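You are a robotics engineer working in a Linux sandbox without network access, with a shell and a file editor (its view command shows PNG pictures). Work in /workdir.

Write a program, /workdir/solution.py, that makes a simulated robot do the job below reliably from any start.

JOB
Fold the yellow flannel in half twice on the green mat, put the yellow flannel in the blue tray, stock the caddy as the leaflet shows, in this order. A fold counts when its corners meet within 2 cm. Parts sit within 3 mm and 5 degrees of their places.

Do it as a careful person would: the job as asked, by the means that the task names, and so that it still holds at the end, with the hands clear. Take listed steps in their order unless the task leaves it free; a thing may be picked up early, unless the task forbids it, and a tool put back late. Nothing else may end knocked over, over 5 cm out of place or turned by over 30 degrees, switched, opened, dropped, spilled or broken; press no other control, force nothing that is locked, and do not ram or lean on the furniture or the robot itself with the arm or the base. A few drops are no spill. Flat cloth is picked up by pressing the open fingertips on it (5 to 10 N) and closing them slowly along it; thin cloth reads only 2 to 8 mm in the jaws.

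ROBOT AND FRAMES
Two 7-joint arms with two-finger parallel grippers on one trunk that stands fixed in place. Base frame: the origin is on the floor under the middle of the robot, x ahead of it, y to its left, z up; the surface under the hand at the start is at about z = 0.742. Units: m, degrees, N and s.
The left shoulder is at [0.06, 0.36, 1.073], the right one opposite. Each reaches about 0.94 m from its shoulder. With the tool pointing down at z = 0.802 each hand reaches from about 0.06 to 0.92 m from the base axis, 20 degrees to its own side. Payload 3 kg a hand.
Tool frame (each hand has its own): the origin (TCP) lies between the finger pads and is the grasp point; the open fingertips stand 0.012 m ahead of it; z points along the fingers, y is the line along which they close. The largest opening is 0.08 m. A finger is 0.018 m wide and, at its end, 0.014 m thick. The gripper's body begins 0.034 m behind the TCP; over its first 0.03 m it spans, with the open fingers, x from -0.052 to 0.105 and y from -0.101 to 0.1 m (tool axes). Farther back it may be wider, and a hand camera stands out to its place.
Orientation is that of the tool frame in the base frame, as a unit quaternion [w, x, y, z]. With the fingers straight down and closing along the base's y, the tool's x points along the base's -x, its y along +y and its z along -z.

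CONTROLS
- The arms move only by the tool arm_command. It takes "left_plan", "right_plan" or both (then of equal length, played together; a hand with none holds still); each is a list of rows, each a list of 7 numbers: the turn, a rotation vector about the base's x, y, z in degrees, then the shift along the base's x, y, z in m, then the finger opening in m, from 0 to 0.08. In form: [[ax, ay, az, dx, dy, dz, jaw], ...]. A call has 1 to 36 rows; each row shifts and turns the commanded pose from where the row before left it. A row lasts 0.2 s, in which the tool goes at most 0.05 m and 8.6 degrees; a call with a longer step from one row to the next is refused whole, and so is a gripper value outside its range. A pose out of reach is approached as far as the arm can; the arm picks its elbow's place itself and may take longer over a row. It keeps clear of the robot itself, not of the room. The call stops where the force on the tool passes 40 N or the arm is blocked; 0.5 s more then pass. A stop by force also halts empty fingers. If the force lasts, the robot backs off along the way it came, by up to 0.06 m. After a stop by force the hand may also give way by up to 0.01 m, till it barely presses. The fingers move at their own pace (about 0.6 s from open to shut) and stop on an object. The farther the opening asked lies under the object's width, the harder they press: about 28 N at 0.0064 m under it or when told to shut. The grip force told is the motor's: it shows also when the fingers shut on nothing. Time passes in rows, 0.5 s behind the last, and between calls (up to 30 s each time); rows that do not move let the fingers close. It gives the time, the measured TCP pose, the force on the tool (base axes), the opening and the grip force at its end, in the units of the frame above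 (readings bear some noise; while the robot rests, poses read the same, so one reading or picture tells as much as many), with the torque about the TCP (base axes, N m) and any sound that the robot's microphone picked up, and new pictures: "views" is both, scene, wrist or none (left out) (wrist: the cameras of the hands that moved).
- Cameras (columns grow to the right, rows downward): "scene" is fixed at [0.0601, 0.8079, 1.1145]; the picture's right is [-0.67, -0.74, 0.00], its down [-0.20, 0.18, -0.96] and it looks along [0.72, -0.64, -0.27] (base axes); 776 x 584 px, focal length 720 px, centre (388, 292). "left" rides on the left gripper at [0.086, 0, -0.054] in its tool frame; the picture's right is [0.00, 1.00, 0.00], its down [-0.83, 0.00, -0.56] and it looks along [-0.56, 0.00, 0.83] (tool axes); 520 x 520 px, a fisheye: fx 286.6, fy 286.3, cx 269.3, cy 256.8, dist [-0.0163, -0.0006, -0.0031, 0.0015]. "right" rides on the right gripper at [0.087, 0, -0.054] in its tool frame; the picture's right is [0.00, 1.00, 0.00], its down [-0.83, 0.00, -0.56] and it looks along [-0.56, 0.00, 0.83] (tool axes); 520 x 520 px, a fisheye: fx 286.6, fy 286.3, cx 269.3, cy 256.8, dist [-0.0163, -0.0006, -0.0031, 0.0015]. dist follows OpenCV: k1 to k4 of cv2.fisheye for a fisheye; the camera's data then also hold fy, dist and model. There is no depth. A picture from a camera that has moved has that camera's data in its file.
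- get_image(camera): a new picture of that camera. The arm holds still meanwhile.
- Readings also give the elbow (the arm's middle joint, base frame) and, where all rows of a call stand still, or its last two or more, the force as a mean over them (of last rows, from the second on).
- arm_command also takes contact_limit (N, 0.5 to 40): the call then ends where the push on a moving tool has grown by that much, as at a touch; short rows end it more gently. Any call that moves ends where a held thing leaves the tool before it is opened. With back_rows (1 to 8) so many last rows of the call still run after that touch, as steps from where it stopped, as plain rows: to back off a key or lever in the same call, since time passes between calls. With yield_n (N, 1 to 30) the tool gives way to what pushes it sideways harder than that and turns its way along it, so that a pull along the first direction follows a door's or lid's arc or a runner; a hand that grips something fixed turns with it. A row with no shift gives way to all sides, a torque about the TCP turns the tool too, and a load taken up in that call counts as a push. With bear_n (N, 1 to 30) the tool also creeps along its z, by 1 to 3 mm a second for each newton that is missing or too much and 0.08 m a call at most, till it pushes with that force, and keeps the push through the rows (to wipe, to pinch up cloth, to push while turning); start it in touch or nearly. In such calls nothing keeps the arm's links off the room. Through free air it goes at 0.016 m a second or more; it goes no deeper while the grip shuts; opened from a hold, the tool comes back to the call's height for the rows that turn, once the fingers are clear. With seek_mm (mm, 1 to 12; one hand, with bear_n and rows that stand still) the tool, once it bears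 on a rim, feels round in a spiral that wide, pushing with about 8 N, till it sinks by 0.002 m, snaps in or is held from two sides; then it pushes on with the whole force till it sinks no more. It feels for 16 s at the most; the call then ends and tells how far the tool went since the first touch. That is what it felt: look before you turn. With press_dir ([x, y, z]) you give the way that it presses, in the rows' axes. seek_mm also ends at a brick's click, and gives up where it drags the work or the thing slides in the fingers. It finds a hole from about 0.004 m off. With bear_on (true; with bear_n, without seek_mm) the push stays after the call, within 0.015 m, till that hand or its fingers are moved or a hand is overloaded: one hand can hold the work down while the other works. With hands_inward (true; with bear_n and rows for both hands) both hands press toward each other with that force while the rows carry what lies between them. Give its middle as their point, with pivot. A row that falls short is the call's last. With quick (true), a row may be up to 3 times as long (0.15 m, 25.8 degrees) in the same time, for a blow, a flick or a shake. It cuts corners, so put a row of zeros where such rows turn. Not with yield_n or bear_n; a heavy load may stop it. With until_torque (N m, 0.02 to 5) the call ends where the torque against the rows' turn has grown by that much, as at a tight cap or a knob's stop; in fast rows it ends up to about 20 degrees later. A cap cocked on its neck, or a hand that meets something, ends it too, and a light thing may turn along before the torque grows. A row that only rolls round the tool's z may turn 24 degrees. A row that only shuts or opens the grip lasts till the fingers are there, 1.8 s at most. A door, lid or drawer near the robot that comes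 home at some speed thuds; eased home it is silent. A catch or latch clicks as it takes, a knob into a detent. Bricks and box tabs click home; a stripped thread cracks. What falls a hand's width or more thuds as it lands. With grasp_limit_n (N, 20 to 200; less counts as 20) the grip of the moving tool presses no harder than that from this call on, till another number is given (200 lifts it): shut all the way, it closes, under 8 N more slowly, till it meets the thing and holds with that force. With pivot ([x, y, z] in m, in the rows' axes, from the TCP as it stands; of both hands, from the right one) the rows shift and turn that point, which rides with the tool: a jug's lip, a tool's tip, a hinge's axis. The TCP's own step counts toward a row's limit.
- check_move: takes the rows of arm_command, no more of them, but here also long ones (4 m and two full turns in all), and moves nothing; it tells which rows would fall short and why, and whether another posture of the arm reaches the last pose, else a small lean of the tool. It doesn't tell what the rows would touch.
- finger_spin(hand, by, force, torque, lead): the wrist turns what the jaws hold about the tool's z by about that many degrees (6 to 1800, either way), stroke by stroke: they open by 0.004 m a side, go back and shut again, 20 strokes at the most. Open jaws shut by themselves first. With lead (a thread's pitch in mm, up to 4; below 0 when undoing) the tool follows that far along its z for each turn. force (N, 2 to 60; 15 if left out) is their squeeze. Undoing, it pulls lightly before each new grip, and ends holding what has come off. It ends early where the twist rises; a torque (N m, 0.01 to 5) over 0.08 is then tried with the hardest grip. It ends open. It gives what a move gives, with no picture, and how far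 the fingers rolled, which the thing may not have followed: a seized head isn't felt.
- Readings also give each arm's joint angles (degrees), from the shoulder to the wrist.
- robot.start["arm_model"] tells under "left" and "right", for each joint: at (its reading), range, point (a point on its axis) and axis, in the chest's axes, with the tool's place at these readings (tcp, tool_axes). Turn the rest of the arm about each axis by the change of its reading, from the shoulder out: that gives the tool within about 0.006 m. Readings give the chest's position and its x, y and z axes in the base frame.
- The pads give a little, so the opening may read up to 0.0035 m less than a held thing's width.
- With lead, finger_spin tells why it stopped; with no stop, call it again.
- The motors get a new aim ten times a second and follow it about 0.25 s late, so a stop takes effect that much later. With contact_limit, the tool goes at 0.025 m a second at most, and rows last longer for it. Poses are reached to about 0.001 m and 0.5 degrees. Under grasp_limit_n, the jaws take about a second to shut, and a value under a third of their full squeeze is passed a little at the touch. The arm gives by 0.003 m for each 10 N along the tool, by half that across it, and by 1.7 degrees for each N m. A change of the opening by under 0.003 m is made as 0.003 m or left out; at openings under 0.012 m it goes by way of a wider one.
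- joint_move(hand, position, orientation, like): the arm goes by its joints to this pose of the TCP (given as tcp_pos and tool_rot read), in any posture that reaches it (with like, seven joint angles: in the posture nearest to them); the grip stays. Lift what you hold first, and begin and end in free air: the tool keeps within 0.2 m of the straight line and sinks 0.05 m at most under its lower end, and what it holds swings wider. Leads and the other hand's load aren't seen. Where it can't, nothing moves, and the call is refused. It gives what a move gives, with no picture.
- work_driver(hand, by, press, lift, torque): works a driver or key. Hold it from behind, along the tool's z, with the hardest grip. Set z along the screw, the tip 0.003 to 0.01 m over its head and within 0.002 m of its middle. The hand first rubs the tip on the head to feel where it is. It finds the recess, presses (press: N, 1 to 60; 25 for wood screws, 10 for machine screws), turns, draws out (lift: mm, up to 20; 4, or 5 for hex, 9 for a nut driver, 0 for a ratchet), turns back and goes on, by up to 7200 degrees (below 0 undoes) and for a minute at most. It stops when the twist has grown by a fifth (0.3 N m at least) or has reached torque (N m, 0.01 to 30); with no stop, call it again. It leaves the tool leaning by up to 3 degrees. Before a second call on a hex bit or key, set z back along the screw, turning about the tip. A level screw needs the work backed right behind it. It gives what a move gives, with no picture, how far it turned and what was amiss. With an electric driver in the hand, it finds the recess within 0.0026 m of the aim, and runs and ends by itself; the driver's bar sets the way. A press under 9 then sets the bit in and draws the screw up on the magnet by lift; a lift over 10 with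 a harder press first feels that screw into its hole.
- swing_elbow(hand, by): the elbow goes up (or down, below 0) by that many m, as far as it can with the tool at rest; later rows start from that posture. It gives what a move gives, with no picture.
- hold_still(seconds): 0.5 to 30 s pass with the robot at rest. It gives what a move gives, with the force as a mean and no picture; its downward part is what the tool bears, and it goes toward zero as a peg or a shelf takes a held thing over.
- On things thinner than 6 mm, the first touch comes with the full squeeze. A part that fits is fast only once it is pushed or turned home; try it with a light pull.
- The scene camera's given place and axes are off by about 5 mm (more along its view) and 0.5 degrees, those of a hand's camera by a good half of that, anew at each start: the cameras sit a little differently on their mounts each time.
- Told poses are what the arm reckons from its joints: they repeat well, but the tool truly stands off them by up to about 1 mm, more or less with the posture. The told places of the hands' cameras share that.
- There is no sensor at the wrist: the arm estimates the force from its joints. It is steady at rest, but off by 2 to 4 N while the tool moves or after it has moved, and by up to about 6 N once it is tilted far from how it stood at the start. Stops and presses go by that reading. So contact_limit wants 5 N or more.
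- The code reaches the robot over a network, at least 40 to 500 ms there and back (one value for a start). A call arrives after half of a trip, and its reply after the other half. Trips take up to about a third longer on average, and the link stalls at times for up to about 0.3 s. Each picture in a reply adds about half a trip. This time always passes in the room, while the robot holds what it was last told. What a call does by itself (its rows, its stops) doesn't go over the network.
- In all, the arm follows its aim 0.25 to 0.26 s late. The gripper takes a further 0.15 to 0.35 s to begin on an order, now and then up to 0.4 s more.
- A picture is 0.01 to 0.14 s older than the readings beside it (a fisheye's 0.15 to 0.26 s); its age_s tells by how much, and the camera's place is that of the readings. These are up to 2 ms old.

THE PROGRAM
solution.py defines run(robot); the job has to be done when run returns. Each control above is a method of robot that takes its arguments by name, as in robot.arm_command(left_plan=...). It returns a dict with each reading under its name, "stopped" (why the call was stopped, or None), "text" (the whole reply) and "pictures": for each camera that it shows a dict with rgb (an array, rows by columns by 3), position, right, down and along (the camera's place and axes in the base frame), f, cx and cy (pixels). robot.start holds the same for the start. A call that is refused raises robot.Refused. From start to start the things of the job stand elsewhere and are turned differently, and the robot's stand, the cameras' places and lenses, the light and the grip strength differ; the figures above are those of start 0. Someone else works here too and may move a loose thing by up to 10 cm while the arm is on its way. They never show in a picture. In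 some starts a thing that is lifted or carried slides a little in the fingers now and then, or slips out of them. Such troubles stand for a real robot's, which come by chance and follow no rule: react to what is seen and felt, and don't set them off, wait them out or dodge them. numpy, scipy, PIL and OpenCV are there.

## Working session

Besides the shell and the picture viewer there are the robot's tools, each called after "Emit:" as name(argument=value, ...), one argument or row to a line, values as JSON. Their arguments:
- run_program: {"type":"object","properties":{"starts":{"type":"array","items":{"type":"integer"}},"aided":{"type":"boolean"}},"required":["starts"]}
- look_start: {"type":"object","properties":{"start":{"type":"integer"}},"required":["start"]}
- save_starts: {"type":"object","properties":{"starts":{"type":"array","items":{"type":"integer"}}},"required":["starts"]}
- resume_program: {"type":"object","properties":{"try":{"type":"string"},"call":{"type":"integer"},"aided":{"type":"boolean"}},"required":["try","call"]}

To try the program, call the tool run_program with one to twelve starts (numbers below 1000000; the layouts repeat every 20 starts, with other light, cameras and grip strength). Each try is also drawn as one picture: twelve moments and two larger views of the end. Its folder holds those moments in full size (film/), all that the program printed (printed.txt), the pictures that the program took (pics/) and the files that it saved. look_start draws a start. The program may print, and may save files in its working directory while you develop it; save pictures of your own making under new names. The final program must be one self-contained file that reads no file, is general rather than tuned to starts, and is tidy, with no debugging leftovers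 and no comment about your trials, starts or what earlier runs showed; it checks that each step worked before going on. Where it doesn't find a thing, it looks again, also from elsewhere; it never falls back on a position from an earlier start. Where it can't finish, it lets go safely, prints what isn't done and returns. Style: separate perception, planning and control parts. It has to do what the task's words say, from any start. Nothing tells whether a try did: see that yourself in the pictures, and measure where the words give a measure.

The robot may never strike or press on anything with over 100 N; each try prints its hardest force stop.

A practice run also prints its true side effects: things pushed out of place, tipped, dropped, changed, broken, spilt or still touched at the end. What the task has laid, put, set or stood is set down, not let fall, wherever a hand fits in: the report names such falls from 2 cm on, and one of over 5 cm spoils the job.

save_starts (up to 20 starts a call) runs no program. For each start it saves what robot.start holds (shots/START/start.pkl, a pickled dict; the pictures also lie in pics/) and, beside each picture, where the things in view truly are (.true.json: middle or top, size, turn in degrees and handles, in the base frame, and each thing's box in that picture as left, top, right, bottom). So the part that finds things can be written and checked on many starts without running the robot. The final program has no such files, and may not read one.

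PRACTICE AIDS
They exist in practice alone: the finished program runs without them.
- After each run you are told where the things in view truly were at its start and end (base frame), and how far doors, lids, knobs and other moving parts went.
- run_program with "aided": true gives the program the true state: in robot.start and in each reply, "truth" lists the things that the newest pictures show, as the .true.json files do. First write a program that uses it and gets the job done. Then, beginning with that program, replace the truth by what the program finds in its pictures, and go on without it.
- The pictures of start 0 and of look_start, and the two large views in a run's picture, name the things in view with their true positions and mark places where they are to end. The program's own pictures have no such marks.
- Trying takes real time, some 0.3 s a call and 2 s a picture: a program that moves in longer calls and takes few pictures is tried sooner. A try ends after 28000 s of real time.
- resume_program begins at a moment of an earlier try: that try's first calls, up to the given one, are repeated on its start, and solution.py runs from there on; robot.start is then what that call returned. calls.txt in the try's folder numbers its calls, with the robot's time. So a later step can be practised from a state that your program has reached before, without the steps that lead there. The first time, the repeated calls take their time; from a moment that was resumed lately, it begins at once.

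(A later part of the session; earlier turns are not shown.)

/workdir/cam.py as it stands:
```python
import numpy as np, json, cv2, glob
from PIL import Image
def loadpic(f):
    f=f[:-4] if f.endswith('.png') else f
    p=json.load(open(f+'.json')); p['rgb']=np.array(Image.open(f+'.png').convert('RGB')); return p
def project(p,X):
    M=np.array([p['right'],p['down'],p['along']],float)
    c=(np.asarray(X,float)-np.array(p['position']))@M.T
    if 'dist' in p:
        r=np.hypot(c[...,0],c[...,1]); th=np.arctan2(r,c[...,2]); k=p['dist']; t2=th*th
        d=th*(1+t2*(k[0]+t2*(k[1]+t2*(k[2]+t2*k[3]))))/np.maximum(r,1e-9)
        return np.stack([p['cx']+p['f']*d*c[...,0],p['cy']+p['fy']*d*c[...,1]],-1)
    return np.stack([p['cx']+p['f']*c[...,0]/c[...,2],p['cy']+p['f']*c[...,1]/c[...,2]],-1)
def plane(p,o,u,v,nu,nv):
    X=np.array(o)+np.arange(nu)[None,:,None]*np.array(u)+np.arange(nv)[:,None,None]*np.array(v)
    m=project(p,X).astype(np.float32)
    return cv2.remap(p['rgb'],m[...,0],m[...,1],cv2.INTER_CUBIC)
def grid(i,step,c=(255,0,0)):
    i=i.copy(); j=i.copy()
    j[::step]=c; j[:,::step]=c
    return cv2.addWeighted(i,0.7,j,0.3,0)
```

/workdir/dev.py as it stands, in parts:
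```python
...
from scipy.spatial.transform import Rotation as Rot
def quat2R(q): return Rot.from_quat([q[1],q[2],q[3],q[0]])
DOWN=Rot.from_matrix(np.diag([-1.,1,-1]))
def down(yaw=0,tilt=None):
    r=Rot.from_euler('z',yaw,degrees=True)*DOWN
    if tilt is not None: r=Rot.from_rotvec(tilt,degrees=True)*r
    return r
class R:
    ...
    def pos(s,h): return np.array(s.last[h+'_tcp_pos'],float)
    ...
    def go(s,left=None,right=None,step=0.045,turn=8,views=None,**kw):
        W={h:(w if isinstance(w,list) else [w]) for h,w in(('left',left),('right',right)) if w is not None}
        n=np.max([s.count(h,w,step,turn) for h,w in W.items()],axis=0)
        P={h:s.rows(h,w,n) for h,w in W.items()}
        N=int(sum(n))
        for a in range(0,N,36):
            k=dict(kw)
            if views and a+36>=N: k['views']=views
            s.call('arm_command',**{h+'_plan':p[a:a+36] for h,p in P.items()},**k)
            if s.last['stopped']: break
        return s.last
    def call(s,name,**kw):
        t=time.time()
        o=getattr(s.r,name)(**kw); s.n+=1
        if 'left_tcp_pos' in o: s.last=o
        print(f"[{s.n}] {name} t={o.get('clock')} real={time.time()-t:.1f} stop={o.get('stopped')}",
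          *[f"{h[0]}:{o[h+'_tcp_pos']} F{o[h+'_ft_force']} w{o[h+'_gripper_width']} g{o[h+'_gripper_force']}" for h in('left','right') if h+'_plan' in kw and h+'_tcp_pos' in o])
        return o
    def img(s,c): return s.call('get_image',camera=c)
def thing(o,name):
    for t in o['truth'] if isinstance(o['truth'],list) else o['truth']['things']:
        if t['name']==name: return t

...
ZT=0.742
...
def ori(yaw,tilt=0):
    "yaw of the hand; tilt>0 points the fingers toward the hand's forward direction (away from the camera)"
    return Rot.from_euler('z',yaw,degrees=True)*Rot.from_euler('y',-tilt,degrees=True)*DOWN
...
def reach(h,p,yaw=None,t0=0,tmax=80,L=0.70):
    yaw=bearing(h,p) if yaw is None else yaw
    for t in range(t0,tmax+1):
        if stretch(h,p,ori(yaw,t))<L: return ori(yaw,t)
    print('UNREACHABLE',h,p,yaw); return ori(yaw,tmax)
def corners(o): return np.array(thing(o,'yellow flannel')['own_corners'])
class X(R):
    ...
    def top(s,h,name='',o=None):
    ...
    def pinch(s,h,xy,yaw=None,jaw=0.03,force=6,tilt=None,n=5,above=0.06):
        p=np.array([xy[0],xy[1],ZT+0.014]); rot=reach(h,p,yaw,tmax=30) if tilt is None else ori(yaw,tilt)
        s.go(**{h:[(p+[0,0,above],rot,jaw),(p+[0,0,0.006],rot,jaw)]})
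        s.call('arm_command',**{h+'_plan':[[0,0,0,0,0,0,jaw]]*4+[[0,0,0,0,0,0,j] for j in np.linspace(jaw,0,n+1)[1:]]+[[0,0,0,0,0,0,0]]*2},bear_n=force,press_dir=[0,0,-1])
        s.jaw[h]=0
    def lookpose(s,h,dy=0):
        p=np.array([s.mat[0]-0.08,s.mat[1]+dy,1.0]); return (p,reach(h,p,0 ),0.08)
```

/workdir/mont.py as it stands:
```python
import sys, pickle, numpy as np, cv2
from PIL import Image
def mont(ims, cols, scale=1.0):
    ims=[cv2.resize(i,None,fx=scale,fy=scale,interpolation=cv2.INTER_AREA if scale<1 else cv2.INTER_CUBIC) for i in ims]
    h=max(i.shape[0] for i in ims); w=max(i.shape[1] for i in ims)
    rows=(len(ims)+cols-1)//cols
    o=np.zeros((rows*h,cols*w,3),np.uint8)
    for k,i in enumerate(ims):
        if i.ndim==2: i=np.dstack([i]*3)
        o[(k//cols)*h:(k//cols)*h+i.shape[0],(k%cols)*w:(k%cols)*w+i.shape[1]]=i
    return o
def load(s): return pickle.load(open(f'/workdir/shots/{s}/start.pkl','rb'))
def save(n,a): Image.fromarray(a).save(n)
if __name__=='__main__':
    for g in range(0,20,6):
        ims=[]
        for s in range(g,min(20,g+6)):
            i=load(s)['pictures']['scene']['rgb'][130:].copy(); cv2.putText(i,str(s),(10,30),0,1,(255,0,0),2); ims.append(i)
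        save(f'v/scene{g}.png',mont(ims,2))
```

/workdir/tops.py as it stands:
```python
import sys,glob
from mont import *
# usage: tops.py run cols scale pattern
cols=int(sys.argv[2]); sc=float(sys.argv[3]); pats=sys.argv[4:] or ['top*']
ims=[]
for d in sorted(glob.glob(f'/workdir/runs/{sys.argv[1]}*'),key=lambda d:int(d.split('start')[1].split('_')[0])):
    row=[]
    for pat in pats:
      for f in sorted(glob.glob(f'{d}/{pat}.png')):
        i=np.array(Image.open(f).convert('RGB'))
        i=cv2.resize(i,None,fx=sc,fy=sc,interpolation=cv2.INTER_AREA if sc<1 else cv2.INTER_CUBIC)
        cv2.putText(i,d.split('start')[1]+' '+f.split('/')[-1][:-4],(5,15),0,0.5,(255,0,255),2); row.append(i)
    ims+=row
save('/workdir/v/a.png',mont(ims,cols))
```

View /workdir/v/a.png

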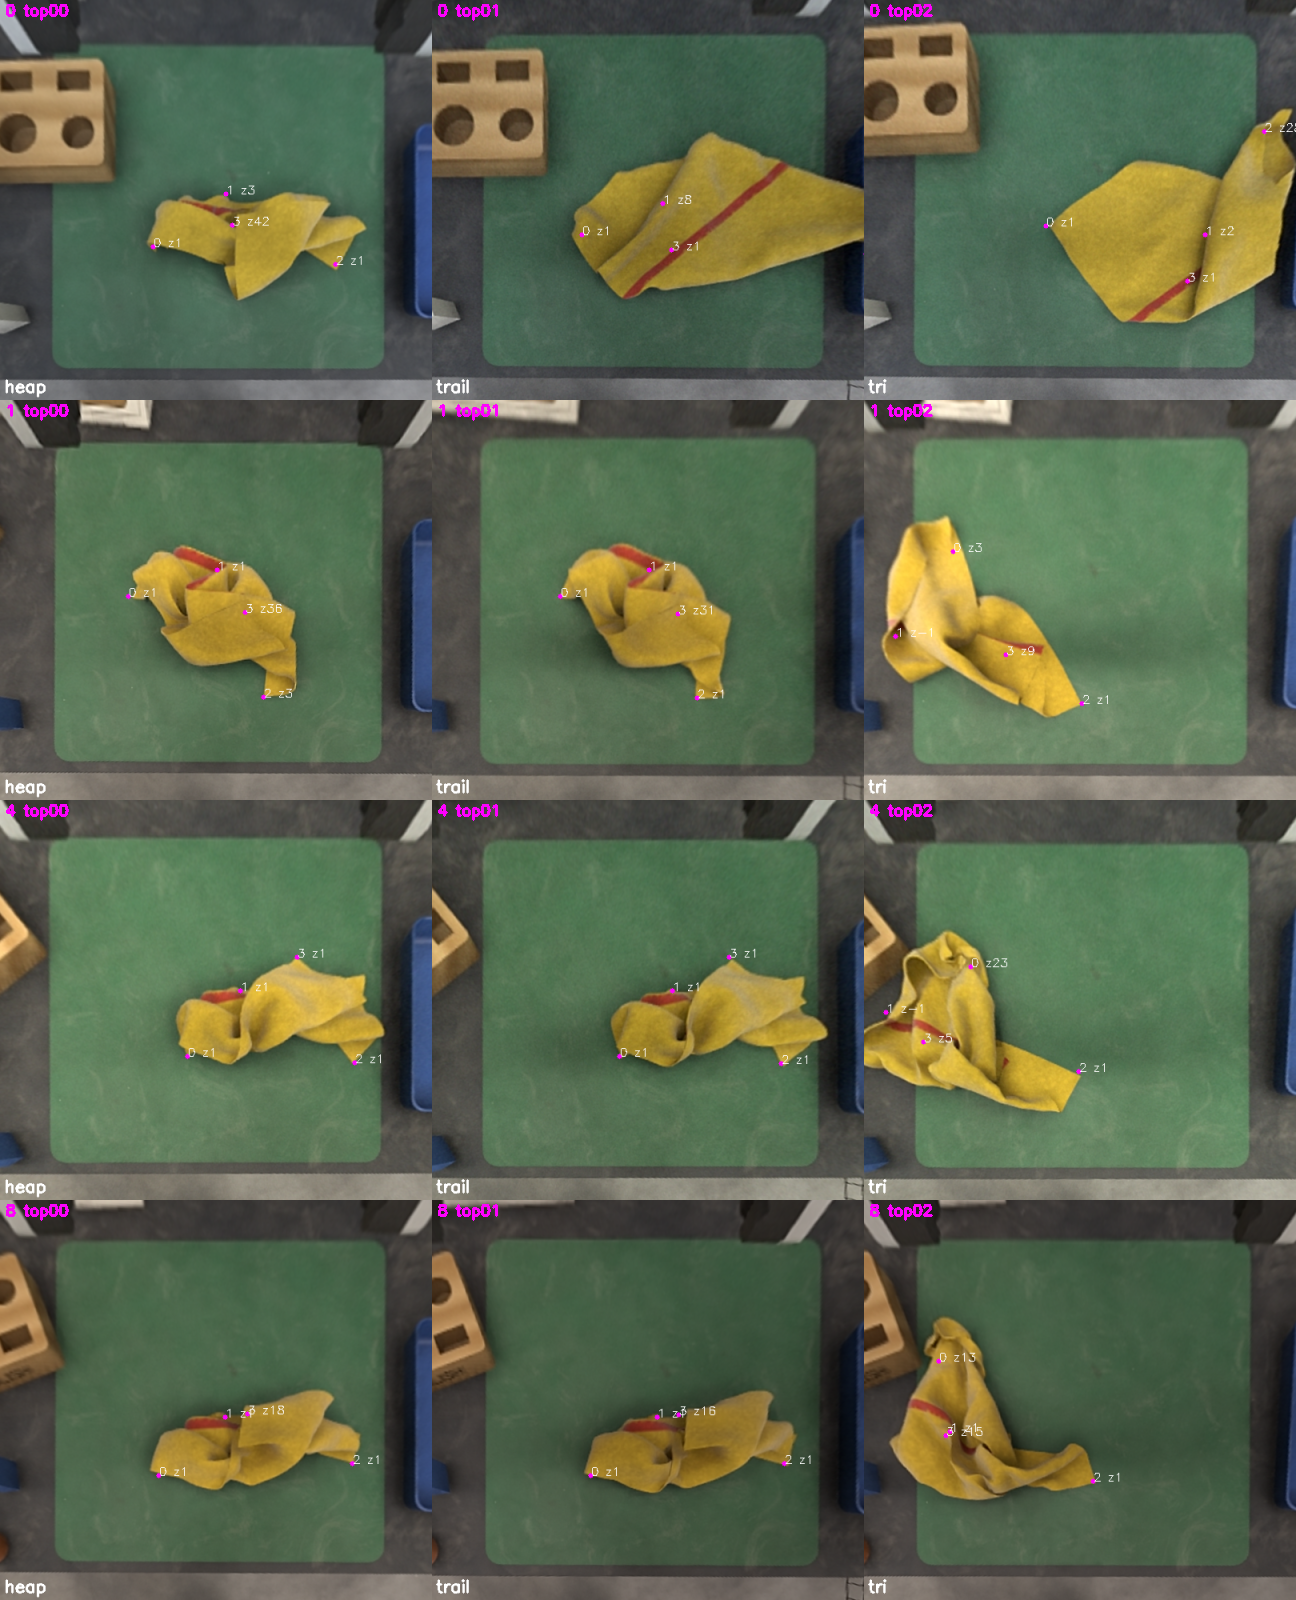

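```bash
cd /workdir; python3 - <<'E'
s=open('dev.py').read()
s=s.replace("def quat2R","""import builtins
def print(*a):
    with open('log.txt','a') as f: builtins.print(*a,file=f)
say=builtins.print
def quat2R""",1)
s+='''
    def take(s,h,k,toward=None,depth=0.03,side=0,jaw=0.04,yaw=None):
        for a in range(3):
            o=s.last if thing(s.last,'yellow flannel') else s.img('scene')
            c=corners(o); t=np.array(thing(o,'yellow flannel')['centre']) if toward is None else c[toward]
            d=(t-c[k])[:2]; d/=np.linalg.norm(d)
            s.pinch(h,c[k][:2]+(depth+0.008*a)*d+side*np.array([-d[1],d[0]]),jaw=jaw,yaw=yaw)
            w=s.last[h+'_gripper_width']; say('pinch',h,k,w,end='; ')
            if w>0.0008: return True
            s.go(**{h:[(s.pos(h)+[0,0,0.05],None,jaw)]},views='wrist')
        return False
'''
open('dev.py','w').write(s)
E
cat > solution.py <<'E'
import sys; sys.path.insert(0,'/workdir')
from dev import *
def run(robot):
    r=X(robot); m=r.mat
    r.go(left=([0.5,0.36,1.0],down(0),0.08),right=r.lookpose('right'))
    r.top('right','heap')
    r.take('right',2)
    p=r.pos('right')
    hi=np.array([m[0]-0.06,m[1]+0.06,1.21]); 
    r.go(right=[(p+[0,0,0.1],None,0),(hi,reach('right',hi,20),0)])
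    r.call('hold_still',seconds=1.0)
    o=r.img('scene'); print(corners(o))
    a=np.array([hi[0],hi[1],1.16]); b=np.array([hi[0],m[1]-0.2,0.90]); e=np.array([hi[0],m[1]-0.27,0.85])
    r.go(right=[(a,reach('right',a,20),0),(b,reach('right',b,20),0),(e,reach('right',e,20),0)],step=0.03)
    r.go(left=r.lookpose('left',0.08))
    o=r.top('left','trail'); c=corners(o)
    r.take('left',0,toward=2,depth=0.035)
    def two(x,z,w):
        a=np.array([x,m[1]-0.01+w/2,z]); b=np.array([x,m[1]-0.01-w/2,z])
        return (a,reach('left',a,-20),0),(b,reach('right',b,20),0)
    w=0.355
    l,rr=two(m[0]-0.1,1.02,w)
    r.go(left=l,right=rr,step=0.03); r.call('hold_still',seconds=1)
    o=r.img('scene'); print(corners(o))
    W=[two(m[0]-0.13,0.95,w),two(m[0]+0.0,0.82,w),two(m[0]+0.06,0.795,w)]
    r.go(left=[w[0] for w in W],right=[w[1] for w in W],step=0.025)
    r.go(left=[(None,None,0.03)]*3,right=[(None,None,0.03)]*3)
    r.go(left=[(r.pos('left')+[0,0,0.1],None,None),r.lookpose('left',0.0)],right=[(r.pos('right')+[0,0,0.1],None,None),([0.55,-0.45,1.0],down(0),0.08)])
    r.top('left','tri')
E
```

```text
(no output)
```

Emit:
run_program(
  starts=[0,1,4,8,9,16],
  aided=true,
)

```text
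start 0: the program ran to its end; ended at 47 s after 19 calls; force stops 0; side effects: none; picture: runs/005_start0/film.png
truly, at the start (base frame, m): yellow flannel middle [0.716, -0.055, 0.763], its own corners [[0.7, 0.059, 0.743], [0.766, -0.032, 0.745], [0.677, -0.169, 0.743], [0.727, -0.04, 0.784]], 20% lying open; green mat top [0.758, -0.02, 0.742], turned -90.0 degrees; tray top [0.728, -0.36, 0.744], turned -90.0 degrees; polishing caddy middle [0.847, 0.21, 0.758], turned 90.0 degrees; polish bottle middle [0.674, 0.305, 0.783], turned -44.0 degrees; large felt bob middle [0.567, 0.485, 0.771], turned -173.0 degrees; small felt bob middle [0.702, 0.447, 0.773], turned -116.0 degrees; compound bar middle [0.615, 0.239, 0.767], turned 113.0 degrees; compound bar middle [0.631, 0.386, 0.767], turned 55.0 degrees; compound bar middle [0.752, 0.365, 0.767], turned 10.0 degrees; blue tray middle [0.728, -0.36, 0.755], turned -90.0 degrees
truly, at the end (base frame, m): yellow flannel middle [0.766, -0.037, 0.749], its own corners [[0.819, 0.172, 0.781], [0.628, -0.047, 0.743], [0.847, -0.254, 0.746], [0.63, -0.041, 0.745]], 47% lying open; green mat top [0.758, -0.02, 0.742], turned -90.0 degrees; tray top [0.728, -0.36, 0.744], turned -90.0 degrees; polishing caddy middle [0.847, 0.21, 0.758], turned 90.0 degrees; polish bottle middle [0.674, 0.305, 0.783], turned -44.0 degrees; large felt bob middle [0.567, 0.485, 0.771], turned -173.0 degrees; small felt bob middle [0.702, 0.447, 0.773], turned -116.0 degrees; compound bar middle [0.615, 0.239, 0.767], turned 113.0 degrees; compound bar middle [0.631, 0.386, 0.767], turned 55.0 degrees; compound bar middle [0.752, 0.365, 0.767], turned 10.0 degrees; blue tray middle [0.728, -0.36, 0.755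], turned -90.0 degrees
pinch right 2 0.0016; pinch left 0 0.0025;

start 1: the program ran to its end; ended at 57 s after 22 calls; force stops 0; side effects: none; picture: runs/005_start1/film.png
truly, at the start (base frame, m): yellow flannel middle [0.737, -0.068, 0.761], its own corners [[0.763, 0.04, 0.743], [0.795, -0.071, 0.743], [0.637, -0.129, 0.745], [0.743, -0.106, 0.778]], 22% lying open; green mat top [0.758, -0.07, 0.742], turned -90.0 degrees; tray top [0.728, -0.41, 0.744], turned -90.0 degrees; polishing caddy middle [0.856, 0.32, 0.756], turned -123.0 degrees; polish bottle middle [0.579, 0.296, 0.783], turned -93.0 degrees; large felt bob middle [0.609, 0.374, 0.771], turned 51.0 degrees; small felt bob middle [0.713, 0.341, 0.773], turned -143.0 degrees; compound bar middle [0.681, 0.428, 0.767], turned -44.0 degrees; compound bar middle [0.585, 0.437, 0.767], turned -4.0 degrees; compound bar middle [0.612, 0.193, 0.767], turned -172.0 degrees; blue tray middle [0.728, -0.41, 0.755], turned -90.0 degrees
truly, at the end (base frame, m): yellow flannel middle [0.72, -0.007, 0.752], its own corners [[0.828, 0.05, 0.768], [0.738, 0.035, 0.743], [0.653, -0.188, 0.743], [0.688, -0.019, 0.746]], 38% lying open; green mat top [0.758, -0.07, 0.742], turned -90.0 degrees; tray top [0.728, -0.41, 0.744], turned -90.0 degrees; polishing caddy middle [0.856, 0.32, 0.756], turned -123.0 degrees; polish bottle middle [0.579, 0.296, 0.783], turned -93.0 degrees; large felt bob middle [0.609, 0.374, 0.771], turned 51.0 degrees; small felt bob middle [0.713, 0.341, 0.773], turned -143.0 degrees; compound bar middle [0.681, 0.428, 0.767], turned -44.0 degrees; compound bar middle [0.585, 0.437, 0.767], turned -4.0 degrees; compound bar middle [0.612, 0.193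, 0.767], turned -172.0 degrees; blue tray middle [0.728, -0.41, 0.755], turned -90.0 degrees
pinch right 2 0.0; pinch right 2 0.0015; pinch left 0 0.0019;

start 4: the program ran to its end; ended at 57 s after 25 calls; force stops 0; side effects: none; picture: runs/005_start4/film.png
truly, at the start (base frame, m): yellow flannel middle [0.732, -0.138, 0.761], its own corners [[0.688, -0.034, 0.743], [0.77, -0.1, 0.743], [0.679, -0.243, 0.743], [0.811, -0.171, 0.743]], 21% lying open; green mat top [0.758, -0.07, 0.742], turned -90.0 degrees; tray top [0.728, -0.41, 0.744], turned -90.0 degrees; polishing caddy middle [0.858, 0.25, 0.756], turned 39.0 degrees; polish bottle middle [0.585, 0.264, 0.783], turned 79.0 degrees; large felt bob middle [0.681, 0.235, 0.771], turned 175.0 degrees; small felt bob middle [0.818, 0.395, 0.773], turned 4.0 degrees; compound bar middle [0.696, 0.299, 0.767], turned 85.0 degrees; compound bar middle [0.666, 0.35, 0.767], turned -177.0 degrees; compound bar middle [0.57, 0.191, 0.767], turned 31.0 degrees; blue tray middle [0.728, -0.41, 0.755], turned -90.0 degrees
truly, at the end (base frame, m): yellow flannel middle [0.73, 0.047, 0.757], its own corners [[0.832, 0.144, 0.742], [0.657, 0.1, 0.747], [0.607, -0.074, 0.743], [0.699, -0.027, 0.743]], 28% lying open; green mat top [0.758, -0.07, 0.742], turned -90.0 degrees; tray top [0.728, -0.41, 0.744], turned -90.0 degrees; polishing caddy middle [0.858, 0.25, 0.756], turned 39.0 degrees; polish bottle middle [0.585, 0.264, 0.783], turned 79.0 degrees; large felt bob middle [0.681, 0.235, 0.771], turned 175.0 degrees; small felt bob middle [0.818, 0.395, 0.773], turned 4.0 degrees; compound bar middle [0.696, 0.299, 0.767], turned 85.0 degrees; compound bar middle [0.666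, 0.35, 0.767], turned -177.0 degrees; compound bar middle [0.57, 0.191, 0.767], turned 31.0 degrees; blue tray middle [0.728, -0.41, 0.755], turned -90.0 degrees
pinch right 2 0.0; pinch right 2 0.0015; pinch left 0 0.0; pinch left 0 0.0029;

start 8: the program ran to its end; ended at 42 s after 19 calls; force stops 0; side effects: none; picture: runs/005_start8/film.png
truly, at the start (base frame, m): yellow flannel middle [0.698, -0.112, 0.764], its own corners [[0.664, 0.002, 0.743], [0.737, -0.081, 0.743], [0.678, -0.24, 0.743], [0.741, -0.109, 0.76]], 19% lying open; green mat top [0.758, -0.07, 0.742], turned -90.0 degrees; tray top [0.728, -0.41, 0.744], turned -90.0 degrees; polishing caddy middle [0.823, 0.24, 0.757], turned -69.0 degrees; polish bottle middle [0.662, 0.379, 0.783], turned 35.0 degrees; large felt bob middle [0.571, 0.222, 0.771], turned -71.0 degrees; small felt bob middle [0.582, 0.37, 0.773], turned -115.0 degrees; compound bar middle [0.9, 0.422, 0.767], turned -39.0 degrees; compound bar middle [0.689, 0.268, 0.767], turned -12.0 degrees; compound bar middle [0.66, 0.199, 0.767], turned -171.0 degrees; blue tray middle [0.728, -0.41, 0.755], turned -90.0 degrees
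truly, at the end (base frame, m): yellow flannel middle [0.811, -0.11, 0.753], its own corners [[0.919, 0.004, 0.743], [0.65, -0.081, 0.743], [0.826, -0.282, 0.747], [0.745, -0.112, 0.743]], 45% lying open; green mat top [0.758, -0.07, 0.742], turned -90.0 degrees; tray top [0.728, -0.41, 0.744], turned -90.0 degrees; polishing caddy middle [0.823, 0.24, 0.757], turned -69.0 degrees; polish bottle middle [0.662, 0.379, 0.783], turned 35.0 degrees; large felt bob middle [0.571, 0.222, 0.771], turned -71.0 degrees; small felt bob middle [0.582, 0.37, 0.773], turned -115.0 degrees; compound bar middle [0.9, 0.422, 0.767], turned -39.0 degrees; compound bar middle [0.689, 0.268, 0.767], turned -12.0 degrees; compound bar middle [0.66, 0.199, 0.767], turned -171.0 degrees; blue tray middle [0.728, -0.41, 0.755], turned -90.0 degrees
pinch right 2 0.0032; pinch left 0 0.0021;

start 9: the program ran to its end; ended at 46 s after 19 calls; force stops 0; side effects: none; picture: runs/005_start9/film.png
truly, at the start (base frame, m): yellow flannel middle [0.804, -0.111, 0.761], its own corners [[0.767, -0.013, 0.743], [0.846, -0.083, 0.748], [0.761, -0.23, 0.743], [0.828, -0.108, 0.769]], 22% lying open; green mat top [0.758, -0.12, 0.742], turned -90.0 degrees; tray top [0.728, -0.46, 0.744], turned -90.0 degrees; polishing caddy middle [0.865, 0.307, 0.756], turned 137.0 degrees; polish bottle middle [0.698, 0.15, 0.783], turned -174.0 degrees; large felt bob middle [0.644, 0.367, 0.771], turned -99.0 degrees; small felt bob middle [0.592, 0.27, 0.773], turned -1.0 degrees; compound bar middle [0.631, 0.188, 0.767], turned -30.0 degrees; compound bar middle [0.692, 0.265, 0.767], turned -49.0 degrees; compound bar middle [0.569, 0.176, 0.767], turned -173.0 degrees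; blue tray middle [0.728, -0.46, 0.755], turned -90.0 degrees
truly, at the end (base frame, m): yellow flannel middle [0.773, 0.027, 0.758], its own corners [[0.769, 0.04, 0.783], [0.684, 0.099, 0.743], [0.631, 0.042, 0.743], [0.821, 0.006, 0.743]], 28% lying open; green mat top [0.758, -0.12, 0.742], turned -90.0 degrees; tray top [0.728, -0.46, 0.744], turned -90.0 degrees; polishing caddy middle [0.865, 0.307, 0.756], turned 137.0 degrees; polish bottle middle [0.698, 0.15, 0.783], turned -174.0 degrees; large felt bob middle [0.644, 0.367, 0.771], turned -99.0 degrees; small felt bob middle [0.592, 0.27, 0.773], turned -1.0 degrees; compound bar middle [0.631, 0.188, 0.767], turned -30.0 degrees; compound bar middle [0.692, 0.265, 0.767], turned -49.0 degrees; compound bar middle [0.569, 0.176, 0.767], turned -173.0 degrees; blue tray middle [0.728, -0.46, 0.755], turned -90.0 degrees
pinch right 2 0.0074; pinch left 0 0.0034;

start 16: the program ran to its end; ended at 48 s after 19 calls; force stops 0; side effects: none; picture: runs/005_start16/film.png
truly, at the start (base frame, m): yellow flannel middle [0.71, -0.179, 0.763], its own corners [[0.667, -0.08, 0.743], [0.755, -0.17, 0.743], [0.656, -0.277, 0.743], [0.766, -0.172, 0.773]], 20% lying open; green mat top [0.758, -0.12, 0.742], turned -90.0 degrees; tray top [0.728, -0.46, 0.744], turned -90.0 degrees; polishing caddy middle [0.844, 0.282, 0.756], turned -105.0 degrees; polish bottle middle [0.718, 0.316, 0.783], turned -35.0 degrees; large felt bob middle [0.679, 0.244, 0.771], turned -51.0 degrees; small felt bob middle [0.682, 0.125, 0.773], turned 137.0 degrees; compound bar middle [0.593, 0.26, 0.767], turned -9.0 degrees; compound bar middle [0.585, 0.2, 0.767], turned 28.0 degrees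; compound bar middle [0.796, 0.129, 0.767], turned -141.0 degrees; blue tray middle [0.728, -0.46, 0.755], turned -90.0 degrees
truly, at the end (base frame, m): yellow flannel middle [0.774, -0.097, 0.746], its own corners [[0.756, 0.092, 0.764], [0.68, -0.095, 0.76], [0.854, -0.314, 0.744], [0.63, -0.105, 0.743]], 55% lying open; green mat top [0.758, -0.12, 0.742], turned -90.0 degrees; tray top [0.728, -0.46, 0.744], turned -90.0 degrees; polishing caddy middle [0.844, 0.282, 0.756], turned -105.0 degrees; polish bottle middle [0.718, 0.316, 0.783], turned -35.0 degrees; large felt bob middle [0.679, 0.244, 0.771], turned -51.0 degrees; small felt bob middle [0.682, 0.125, 0.773], turned 137.0 degrees; compound bar middle [0.593, 0.26, 0.767], turned -9.0 degrees; compound bar middle [0.585, 0.2, 0.767], turned 28.0 degrees; compound bar middle [0.796, 0.129, 0.767], turned -141.0 degrees; blue tray middle [0.728, -0.46, 0.755], turned -90.0 degrees
pinch right 2 0.0016; pinch left 0 0.0016;
```

```bash
cd /workdir; python3 tops.py 005 6 0.5 top01 top02 'pics/00[789]_scene' 'pics/01?_scene'
```

```text
(no output)
```

View /workdir/v/a.png

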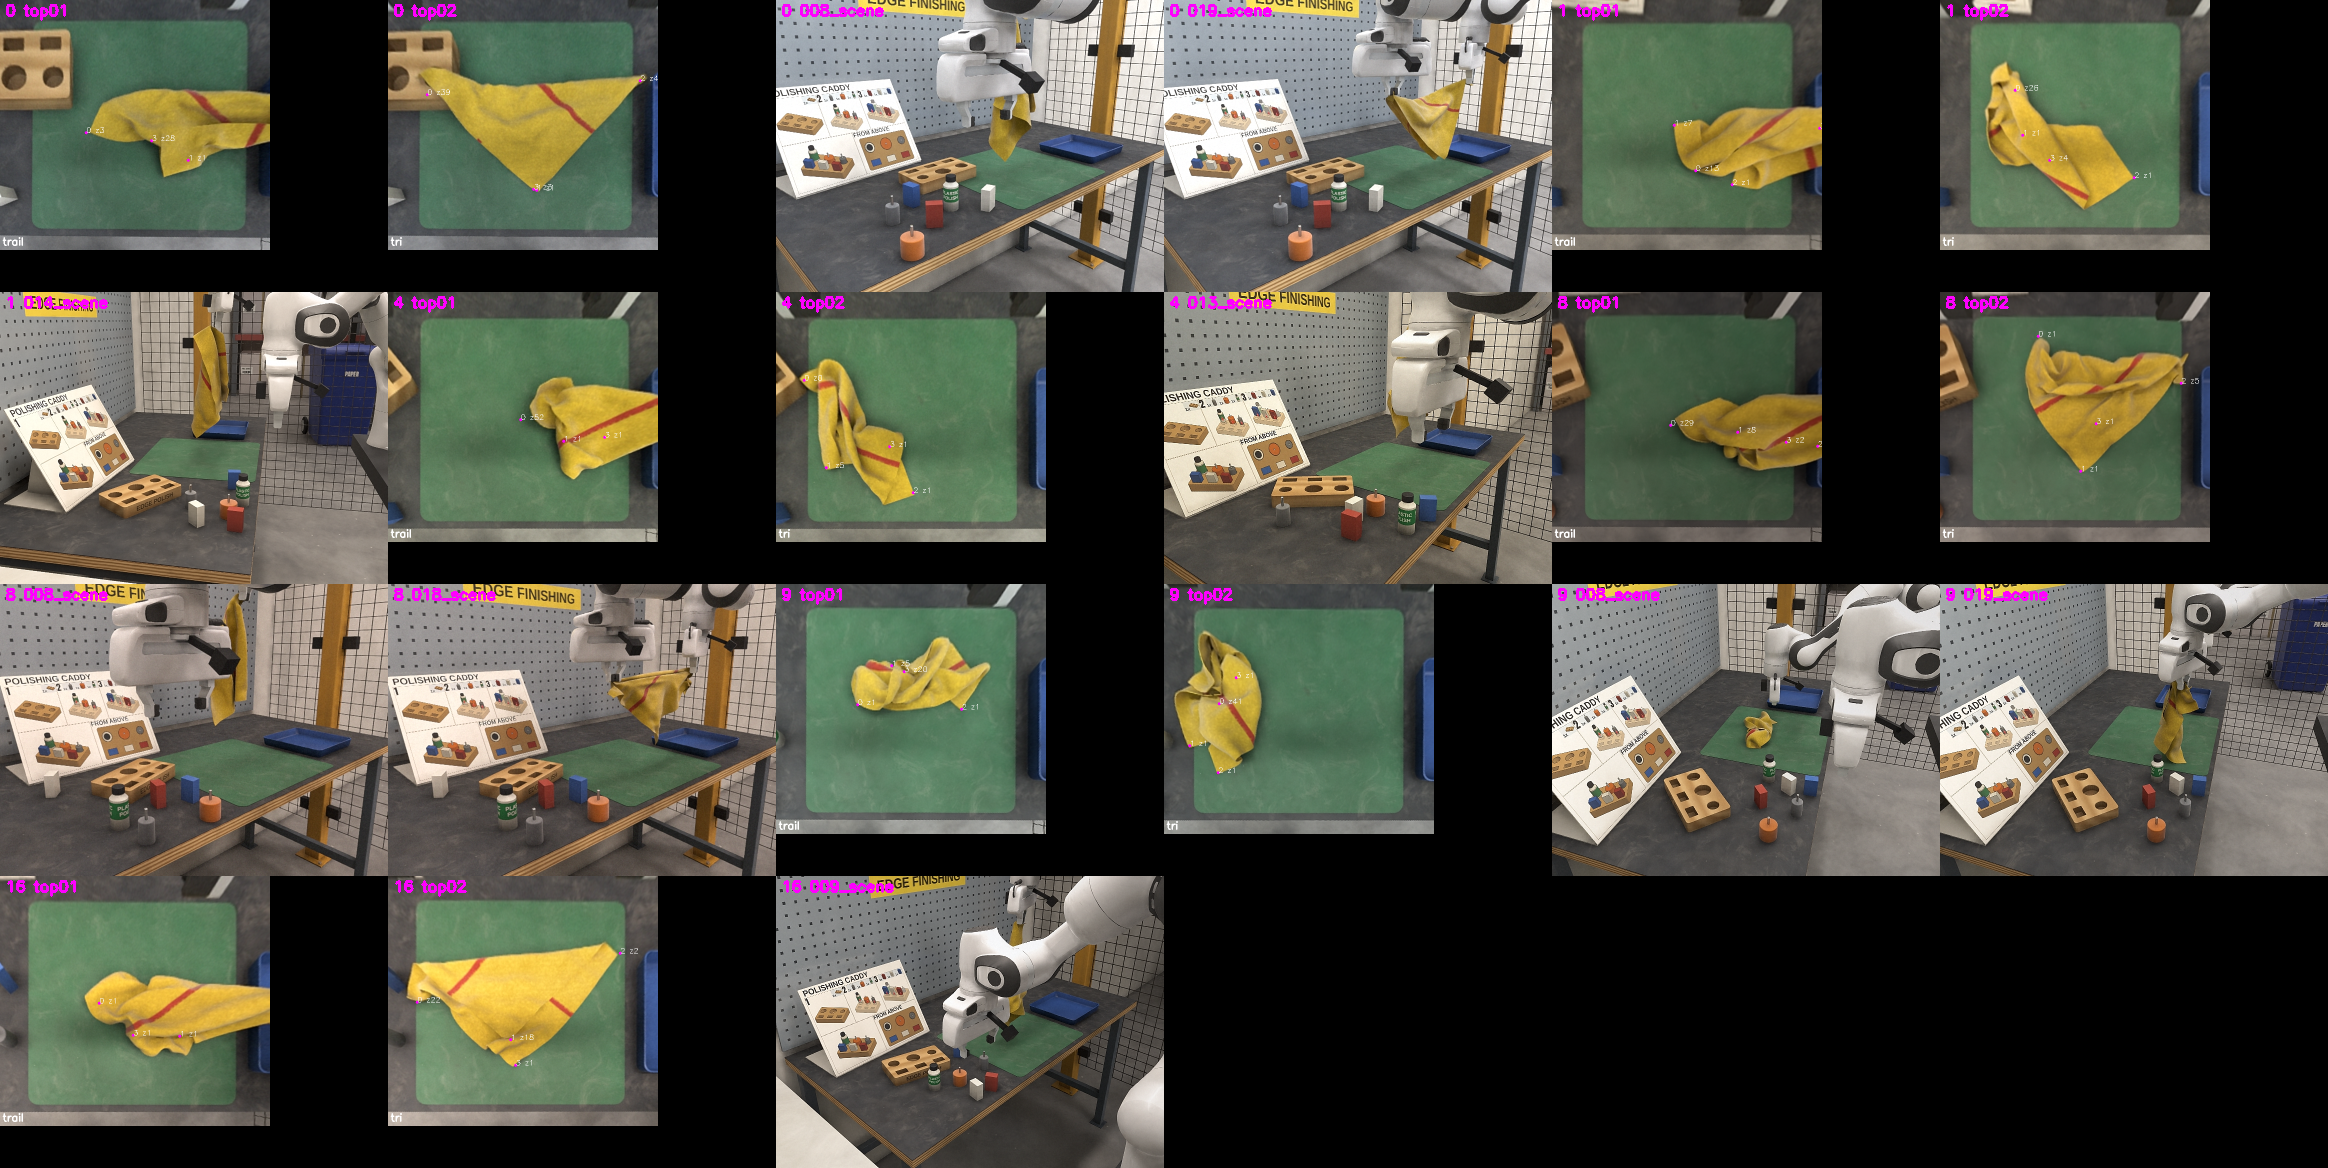

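```bash
cd /workdir; for s in 1 4 9; do echo == $s; sed -n '4,24p' runs/005_start$s/log.txt | grep -v get_image| sed -E 's/real=[0-9.]+ //; s/arm_command //; s/stop=None//' | cut -c1-260; done
```

```text
== 1
[3] t=5.2  r:[0.6631, -0.1134, 0.7631] F[-0.2, 0.6, 2.1] w0.04 g0.1
[4] t=8.6  r:[0.663, -0.1136, 0.7562] F[-0.9, -0.2, 2.6] w0.0 g23.4
[5] t=10.4  r:[0.6623, -0.1138, 0.8053] F[-0.6, -0.3, 1.4] w0.04 g0.0
[6] t=12.2  r:[0.6681, -0.1104, 0.7631] F[-1.2, 0.8, 1.1] w0.04 g0.0
[7] t=16.0  r:[0.6683, -0.1104, 0.7575] F[-1.7, 0.6, 8.3] w0.0015 g31.2
[8] t=19.3  r:[0.6976, -0.0105, 1.2076] F[0.5, -1.2, 0.3] w0.0015 g31.1
[9] hold_still t=21.4 
[[ 0.69   0.038  0.925]
 [ 0.757  0.02   0.838]
 [ 0.659  0.033  0.967]
 [ 0.76  -0.019  1.148]]
[11] t=26.7  r:[0.6986, -0.3392, 0.8507] F[0.5, -0.4, 3.1] w0.0015 g30.6
[12] t=29.6  l:[0.6785, 0.0093, 1.0007] F[1.8, -1.5, -0.5] w0.0799 g0.2
trail [[0.666, -0.087, 0.755], [0.758, -0.044, 0.749], [0.639, -0.16, 0.743], [0.752, -0.335, 0.781]] 0.33 0.844
[14] t=33.2  l:[0.6533, -0.1199, 0.7618] F[0.5, -1.4, -0.2] w0.04 g0.0
[15] t=40.8  l:[0.6553, -0.119, 0.7584] F[2.0, 0.5, 7.3] w0.0019 g25.2
[16] t=43.3 stop=stopped in row 8 (right hand): the held thing left the tool; the commanded pose is now the measured one l:[0.6552, 0.0201, 0.9246] F[-0.3, -0.9, -0.8] w0.0019 g25.0 r:[0.6719, -0.2873, 0.9612] F[-0.5, 0.4, 1.8] w0.0 g23.1
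[17] hold_still t=45.2 
== 4
[3] t=4.4  r:[0.6933, -0.2163, 0.7628] F[0.7, 0.4, 1.9] w0.04 g0.0
[4] t=7.8  r:[0.693, -0.2158, 0.7566] F[-1.1, -0.2, 6.7] w0.0 g18.9
[5] t=8.9  r:[0.6927, -0.2166, 0.8036] F[0.6, 1.1, -1.0] w0.04 g0.1
[6] t=10.5  r:[0.6961, -0.2091, 0.7622] F[1.5, 1.3, 1.3] w0.04 g0.1
[7] t=14.5  r:[0.6966, -0.2086, 0.7568] F[1.9, -0.2, 5.2] w0.0015 g23.6
[8] t=17.9  r:[0.697, -0.011, 1.2073] F[0.3, 0.1, 1.3] w0.0015 g23.6
[9] hold_still t=19.6 
[[ 0.729  0.06   0.874]
 [ 0.68  -0.005  0.936]
 [ 0.665 -0.005  1.114]
 [ 0.703 -0.054  0.992]]
[11] t=24.4  r:[0.6975, -0.3389, 0.85] F[1.0, 2.0, 1.7] w0.0015 g24.2
[12] t=26.9  l:[0.6778, 0.0103, 1.0003] F[1.1, -1.0, 1.7] w0.08 g0.1
trail [[0.753, -0.065, 0.794], [0.71, -0.151, 0.743], [0.668, -0.366, 0.758], [0.718, -0.233, 0.743]] 0.3 0.846
[14] t=29.6  l:[0.7434, -0.0998, 0.7622] F[0.7, -0.7, 0.6] w0.0399 g0.1
[15] t=35.8  l:[0.7444, -0.0985, 0.7583] F[0.4, 0.9, 5.5] w0.0 g16.8
[16] t=37.0  l:[0.7431, -0.099, 0.8053] F[1.3, 0.0, 1.8] w0.04 g0.2
[17] t=38.4  l:[0.7307, -0.1227, 0.7637] F[-0.3, -0.1, 1.2] w0.04 g0.1
[18] t=42.8  l:[0.7301, -0.1246, 0.7584] F[-1.2, -1.4, 5.2] w0.0029 g23.8
== 9
[3] t=4.0  r:[0.7717, -0.2022, 0.7627] F[-1.4, 0.4, 0.1] w0.04 g0.2
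[4] t=12.4  r:[0.772, -0.2024, 0.7559] F[-1.2, -0.9, 6.5] w0.0074 g4.2
[5] t=13.8 stop=stopped in row 3 (right hand): the held thing left the tool; the commanded pose is now the measured one r:[0.7713, -0.2021, 0.8436] F[-0.1, 1.8, -0.3] w0.0 g14.3
[6] hold_still t=15.4 
[[ 0.767 -0.013  0.743]
 [ 0.845 -0.081  0.747]
 [ 0.758 -0.221  0.743]
 [ 0.833 -0.106  0.762]]
[8] t=22.0  r:[0.6975, -0.3899, 0.8492] F[-1.0, 2.1, -0.5] w0.0 g14.6
[9] t=24.7  l:[0.6773, -0.0407, 0.9999] F[-1.1, 1.9, 1.6] w0.08 g0.1
trail [[0.767, -0.013, 0.743], [0.845, -0.081, 0.747], [0.758, -0.221, 0.743], [0.833, -0.106, 0.762]] 0.24 0.795
[11] t=27.4  l:[0.7664, -0.0481, 0.7621] F[-0.5, 1.7, 1.2] w0.04 g0.1
[12] t=31.7  l:[0.7663, -0.0477, 0.7578] F[-1.2, 2.5, 6.8] w0.0034 g22.9
[13] t=34.5  l:[0.6573, 0.0473, 1.0159] F[-0.9, 1.0, 0.2] w0.0032 g22.8 r:[0.6576, -0.3072, 1.0205] F[0.9, 1.2, -1.8] w0.0 g14.5
[14] hold_still t=36.2 
[[0.604 0.058 0.95 ]
 [0.689 0.093 0.798]
 [0.627 0.037 0.743]
```

```bash
cd /workdir; cat > solution.py <<'E'
import sys; sys.path.insert(0,'/workdir')
from dev import *
def run(robot):
    r=X(robot); m=r.mat=np.array([0.758,-0.12,0.742])
    r.top('left','tri')
    r.last=robot.start
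    r.go(left=([0.55,0.2,0.95],down(0),0.08),views='wrist')
    r.take('right',2,toward=0,depth=0.035)
    r.go(right=([0.72,-0.30,0.80],ori(10,0),0),step=0.02,views='wrist')
    r.take('left',3,toward=1,depth=0.03,yaw=0)
    def two(x,z,w):
        a=np.array([x,m[1]+w/2,z]); b=np.array([x,m[1]-w/2,z])
        return (a,reach('left',a,-10),0),(b,reach('right',b,10),0)
    w=0.25
    l,rr=two(m[0]-0.1,1.09,w)
    r.go(left=[(r.pos('left')+[0,0,0.1],None,0),l],right=[(r.pos('right')+[0,0,0.1],None,0),rr],step=0.03); r.call('hold_still',seconds=1)
    o=r.img('scene'); print(corners(o))
    W=[two(m[0]+0.08,1.05,w),two(m[0]+0.08,1.02,w),two(m[0]-0.12,0.80,w),two(m[0]-0.16,0.765,w)]
    r.go(left=[w[0] for w in W],right=[w[1] for w in W],step=0.025,views='scene')
    r.go(left=[(None,None,0.03)]*3,right=[(None,None,0.03)]*3)
    r.go(left=[(r.pos('left')+[0,0,0.1],None,None),([0.55,0.3,1.0],down(0),0.08)],right=[(r.pos('right')+[0,0,0.1],None,None),r.lookpose('right')])
    r.top('right','flat')
E
```

```text
(no output)
```

Emit:
resume_program(
  try="005_start16",
  call=18,
  aided=true,
)

```text
start 16: the program ran to its end; ended at 107 s after 20 calls; force stops 0; side effects: none; picture: runs/006_start16/film.png
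truly, at the start (base frame, m): yellow flannel middle [0.71, -0.179, 0.763], its own corners [[0.667, -0.08, 0.743], [0.755, -0.17, 0.743], [0.656, -0.277, 0.743], [0.766, -0.172, 0.773]], 20% lying open; green mat top [0.758, -0.12, 0.742], turned -90.0 degrees; tray top [0.728, -0.46, 0.744], turned -90.0 degrees; polishing caddy middle [0.844, 0.282, 0.756], turned -105.0 degrees; polish bottle middle [0.718, 0.316, 0.783], turned -35.0 degrees; large felt bob middle [0.679, 0.244, 0.771], turned -51.0 degrees; small felt bob middle [0.682, 0.125, 0.773], turned 137.0 degrees; compound bar middle [0.593, 0.26, 0.767], turned -9.0 degrees; compound bar middle [0.585, 0.2, 0.767], turned 28.0 degrees; compound bar middle [0.796, 0.129, 0.767], turned -141.0 degrees; blue tray middle [0.728, -0.46, 0.755], turned -90.0 degrees
truly, at the end (base frame, m): yellow flannel middle [0.691, -0.108, 0.749], its own corners [[0.839, 0.041, 0.749], [0.769, -0.241, 0.743], [0.647, -0.264, 0.743], [0.624, -0.001, 0.747]], 62% lying open; green mat top [0.758, -0.12, 0.742], turned -90.0 degrees; tray top [0.728, -0.46, 0.744], turned -90.0 degrees; polishing caddy middle [0.844, 0.282, 0.756], turned -105.0 degrees; polish bottle middle [0.718, 0.316, 0.783], turned -35.0 degrees; large felt bob middle [0.679, 0.244, 0.771], turned -51.0 degrees; small felt bob middle [0.682, 0.125, 0.773], turned 137.0 degrees; compound bar middle [0.593, 0.26, 0.767], turned -9.0 degrees; compound bar middle [0.585, 0.2, 0.767], turned 28.0 degrees; compound bar middle [0.796, 0.129, 0.767], turned -141.0 degrees; blue tray middle [0.728, -0.46, 0.755], turned -90.0 degrees
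pinch right 2 0.0; pinch right 2 0.0018; pinch left 3 0.0; pinch left 3 0.0018;
```

```bash
cd /workdir; ls runs; python3 tops.py 006 4 0.7 'top*' 'pics/*_scene'
```

```text
002_start0
003_start0
004_start0
004_start1
004_start4
004_start8
005_start0
005_start1
005_start16
005_start4
005_start8
005_start9
006_start16
```

View /workdir/v/a.png

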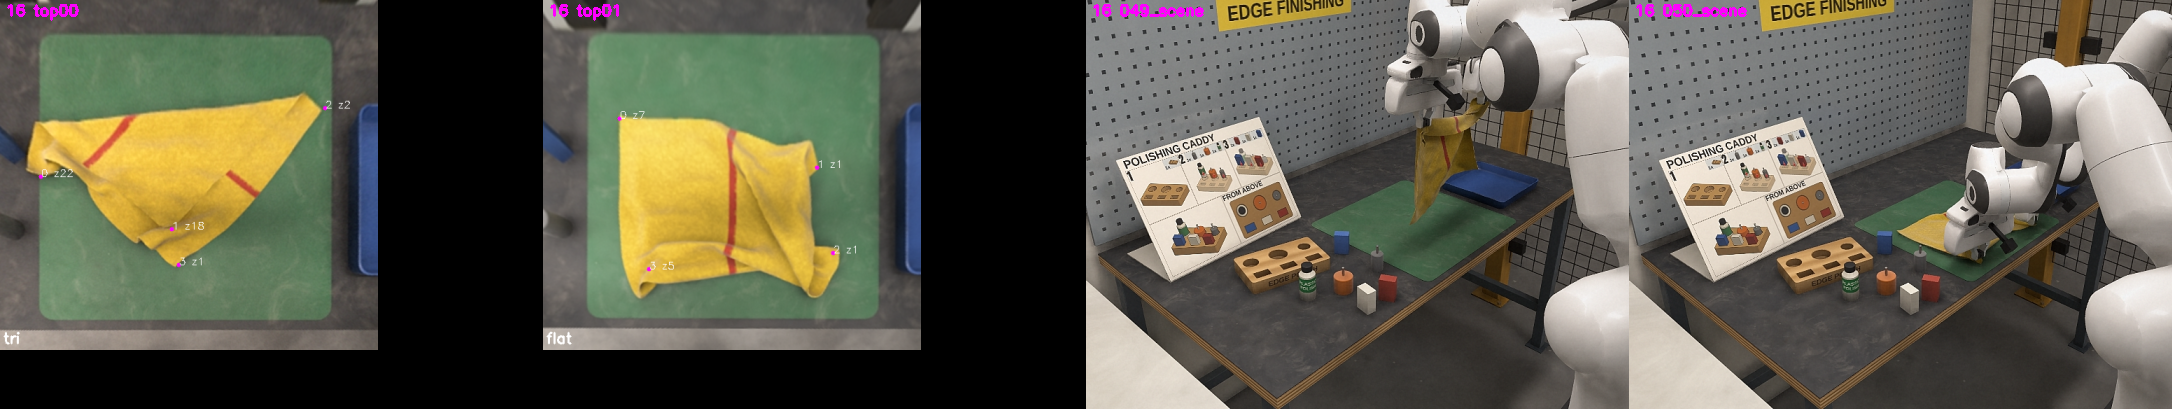

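```bash
cd /workdir; tail -3 runs/006_start16/calls.txt; grep -E '^\[' runs/006_start16/log.txt | sed -n '3,14p' | sed -E 's/arm_command //; s/stop=None//' | cut -c1-200; cat > solution.py <<'E'
import sys; sys.path.insert(0,'/workdir')
from dev import *
def run(robot):
    r=X(robot); m=r.mat=np.array([0.758,-0.12,0.742])
    r.go(right=([0.55,-0.4,0.95],down(0),0.08))
    for xy,jaw,yaw,F in (((0.80,0.0),0.04,0,6),((0.74,-0.02),0.04,0,6),((0.80,-0.06),0.04,0,10),((0.75,-0.06),0.025,0,6)):
        h='left'
        p=np.array([xy[0],xy[1],ZT+0.014]); rot=reach(h,p,yaw,tmax=30)
        r.go(**{h:[(p+[0,0,0.05],rot,jaw),(p+[0,0,0.006],rot,jaw)]})
        r.call('arm_command',left_plan=[[0,0,0,0,0,0,jaw]]*4,bear_n=F,press_dir=[0,0,-1],views='wrist')
        for j in (jaw*0.66,jaw*0.35,0):
            r.call('arm_command',left_plan=[[0,0,0,0,0,0,j]]*2,views='wrist')
        r.jaw[h]=0
        r.go(left=(p+[0,0,0.02],rot,0),views='wrist')
        say(xy,r.last['left_gripper_width'])
        r.go(left=[(p+[0,0,0.003],rot,0),(None,None,jaw),(None,None,jaw),(None,None,jaw),(None,None,jaw+0.01),(p+[0,0,0.05],rot,None)])
E
```

```text
36 102.9 s arm_command
37 106.4 s arm_command
38 106.5 s get_image
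[3] t=53.8 real=2.8  r:[0.8458, -0.2801, 0.7615] F[0.4, -0.7, 0.0] w0.04 g0.1
[4] t=61.8 real=20.9  r:[0.8467, -0.2783, 0.7576] F[-0.8, 0.3, 5.6] w0.0 g14.2
[5] t=62.8 real=6.0  r:[0.8458, -0.2801, 0.8037] F[-0.1, 0.9, -2.2] w0.04 g0.0
[6] t=64.2 real=2.2  r:[0.8448, -0.2704, 0.7621] F[0.0, -0.5, 0.5] w0.04 g0.1
[7] t=68.0 real=12.2  r:[0.8453, -0.27, 0.7576] F[-2.3, 1.8, 7.6] w0.0018 g26.8
[8] t=70.1 real=9.3  r:[0.719, -0.3012, 0.7953] F[1.4, 1.3, 0.0] w0.0018 g26.5
[9] t=73.5 real=10.5  l:[0.6583, -0.1061, 0.763] F[-0.7, 1.1, 0.1] w0.04 g0.0
[10] t=82.7 real=25.2  l:[0.6593, -0.106, 0.7562] F[0.1, 3.4, 6.2] w0.0 g3.0
[11] t=83.7 real=6.1  l:[0.6585, -0.1059, 0.8023] F[0.2, 1.0, -0.2] w0.04 g0.0
[12] t=85.1 real=3.8  l:[0.6688, -0.1085, 0.7625] F[0.8, 0.4, -0.6] w0.04 g0.3
[13] t=89.1 real=10.8  l:[0.6695, -0.1074, 0.7568] F[1.2, 1.7, 5.8] w0.0018 g33.8
[14] t=93.1 real=16.8  l:[0.6564, 0.0045, 1.0867] F[0.2, 0.6, 0.1] w0.0018 g34.1 r:[0.658, -0.2453, 1.09] F[0.5, 1.9, 0.5] w0.0018 g26.7
```

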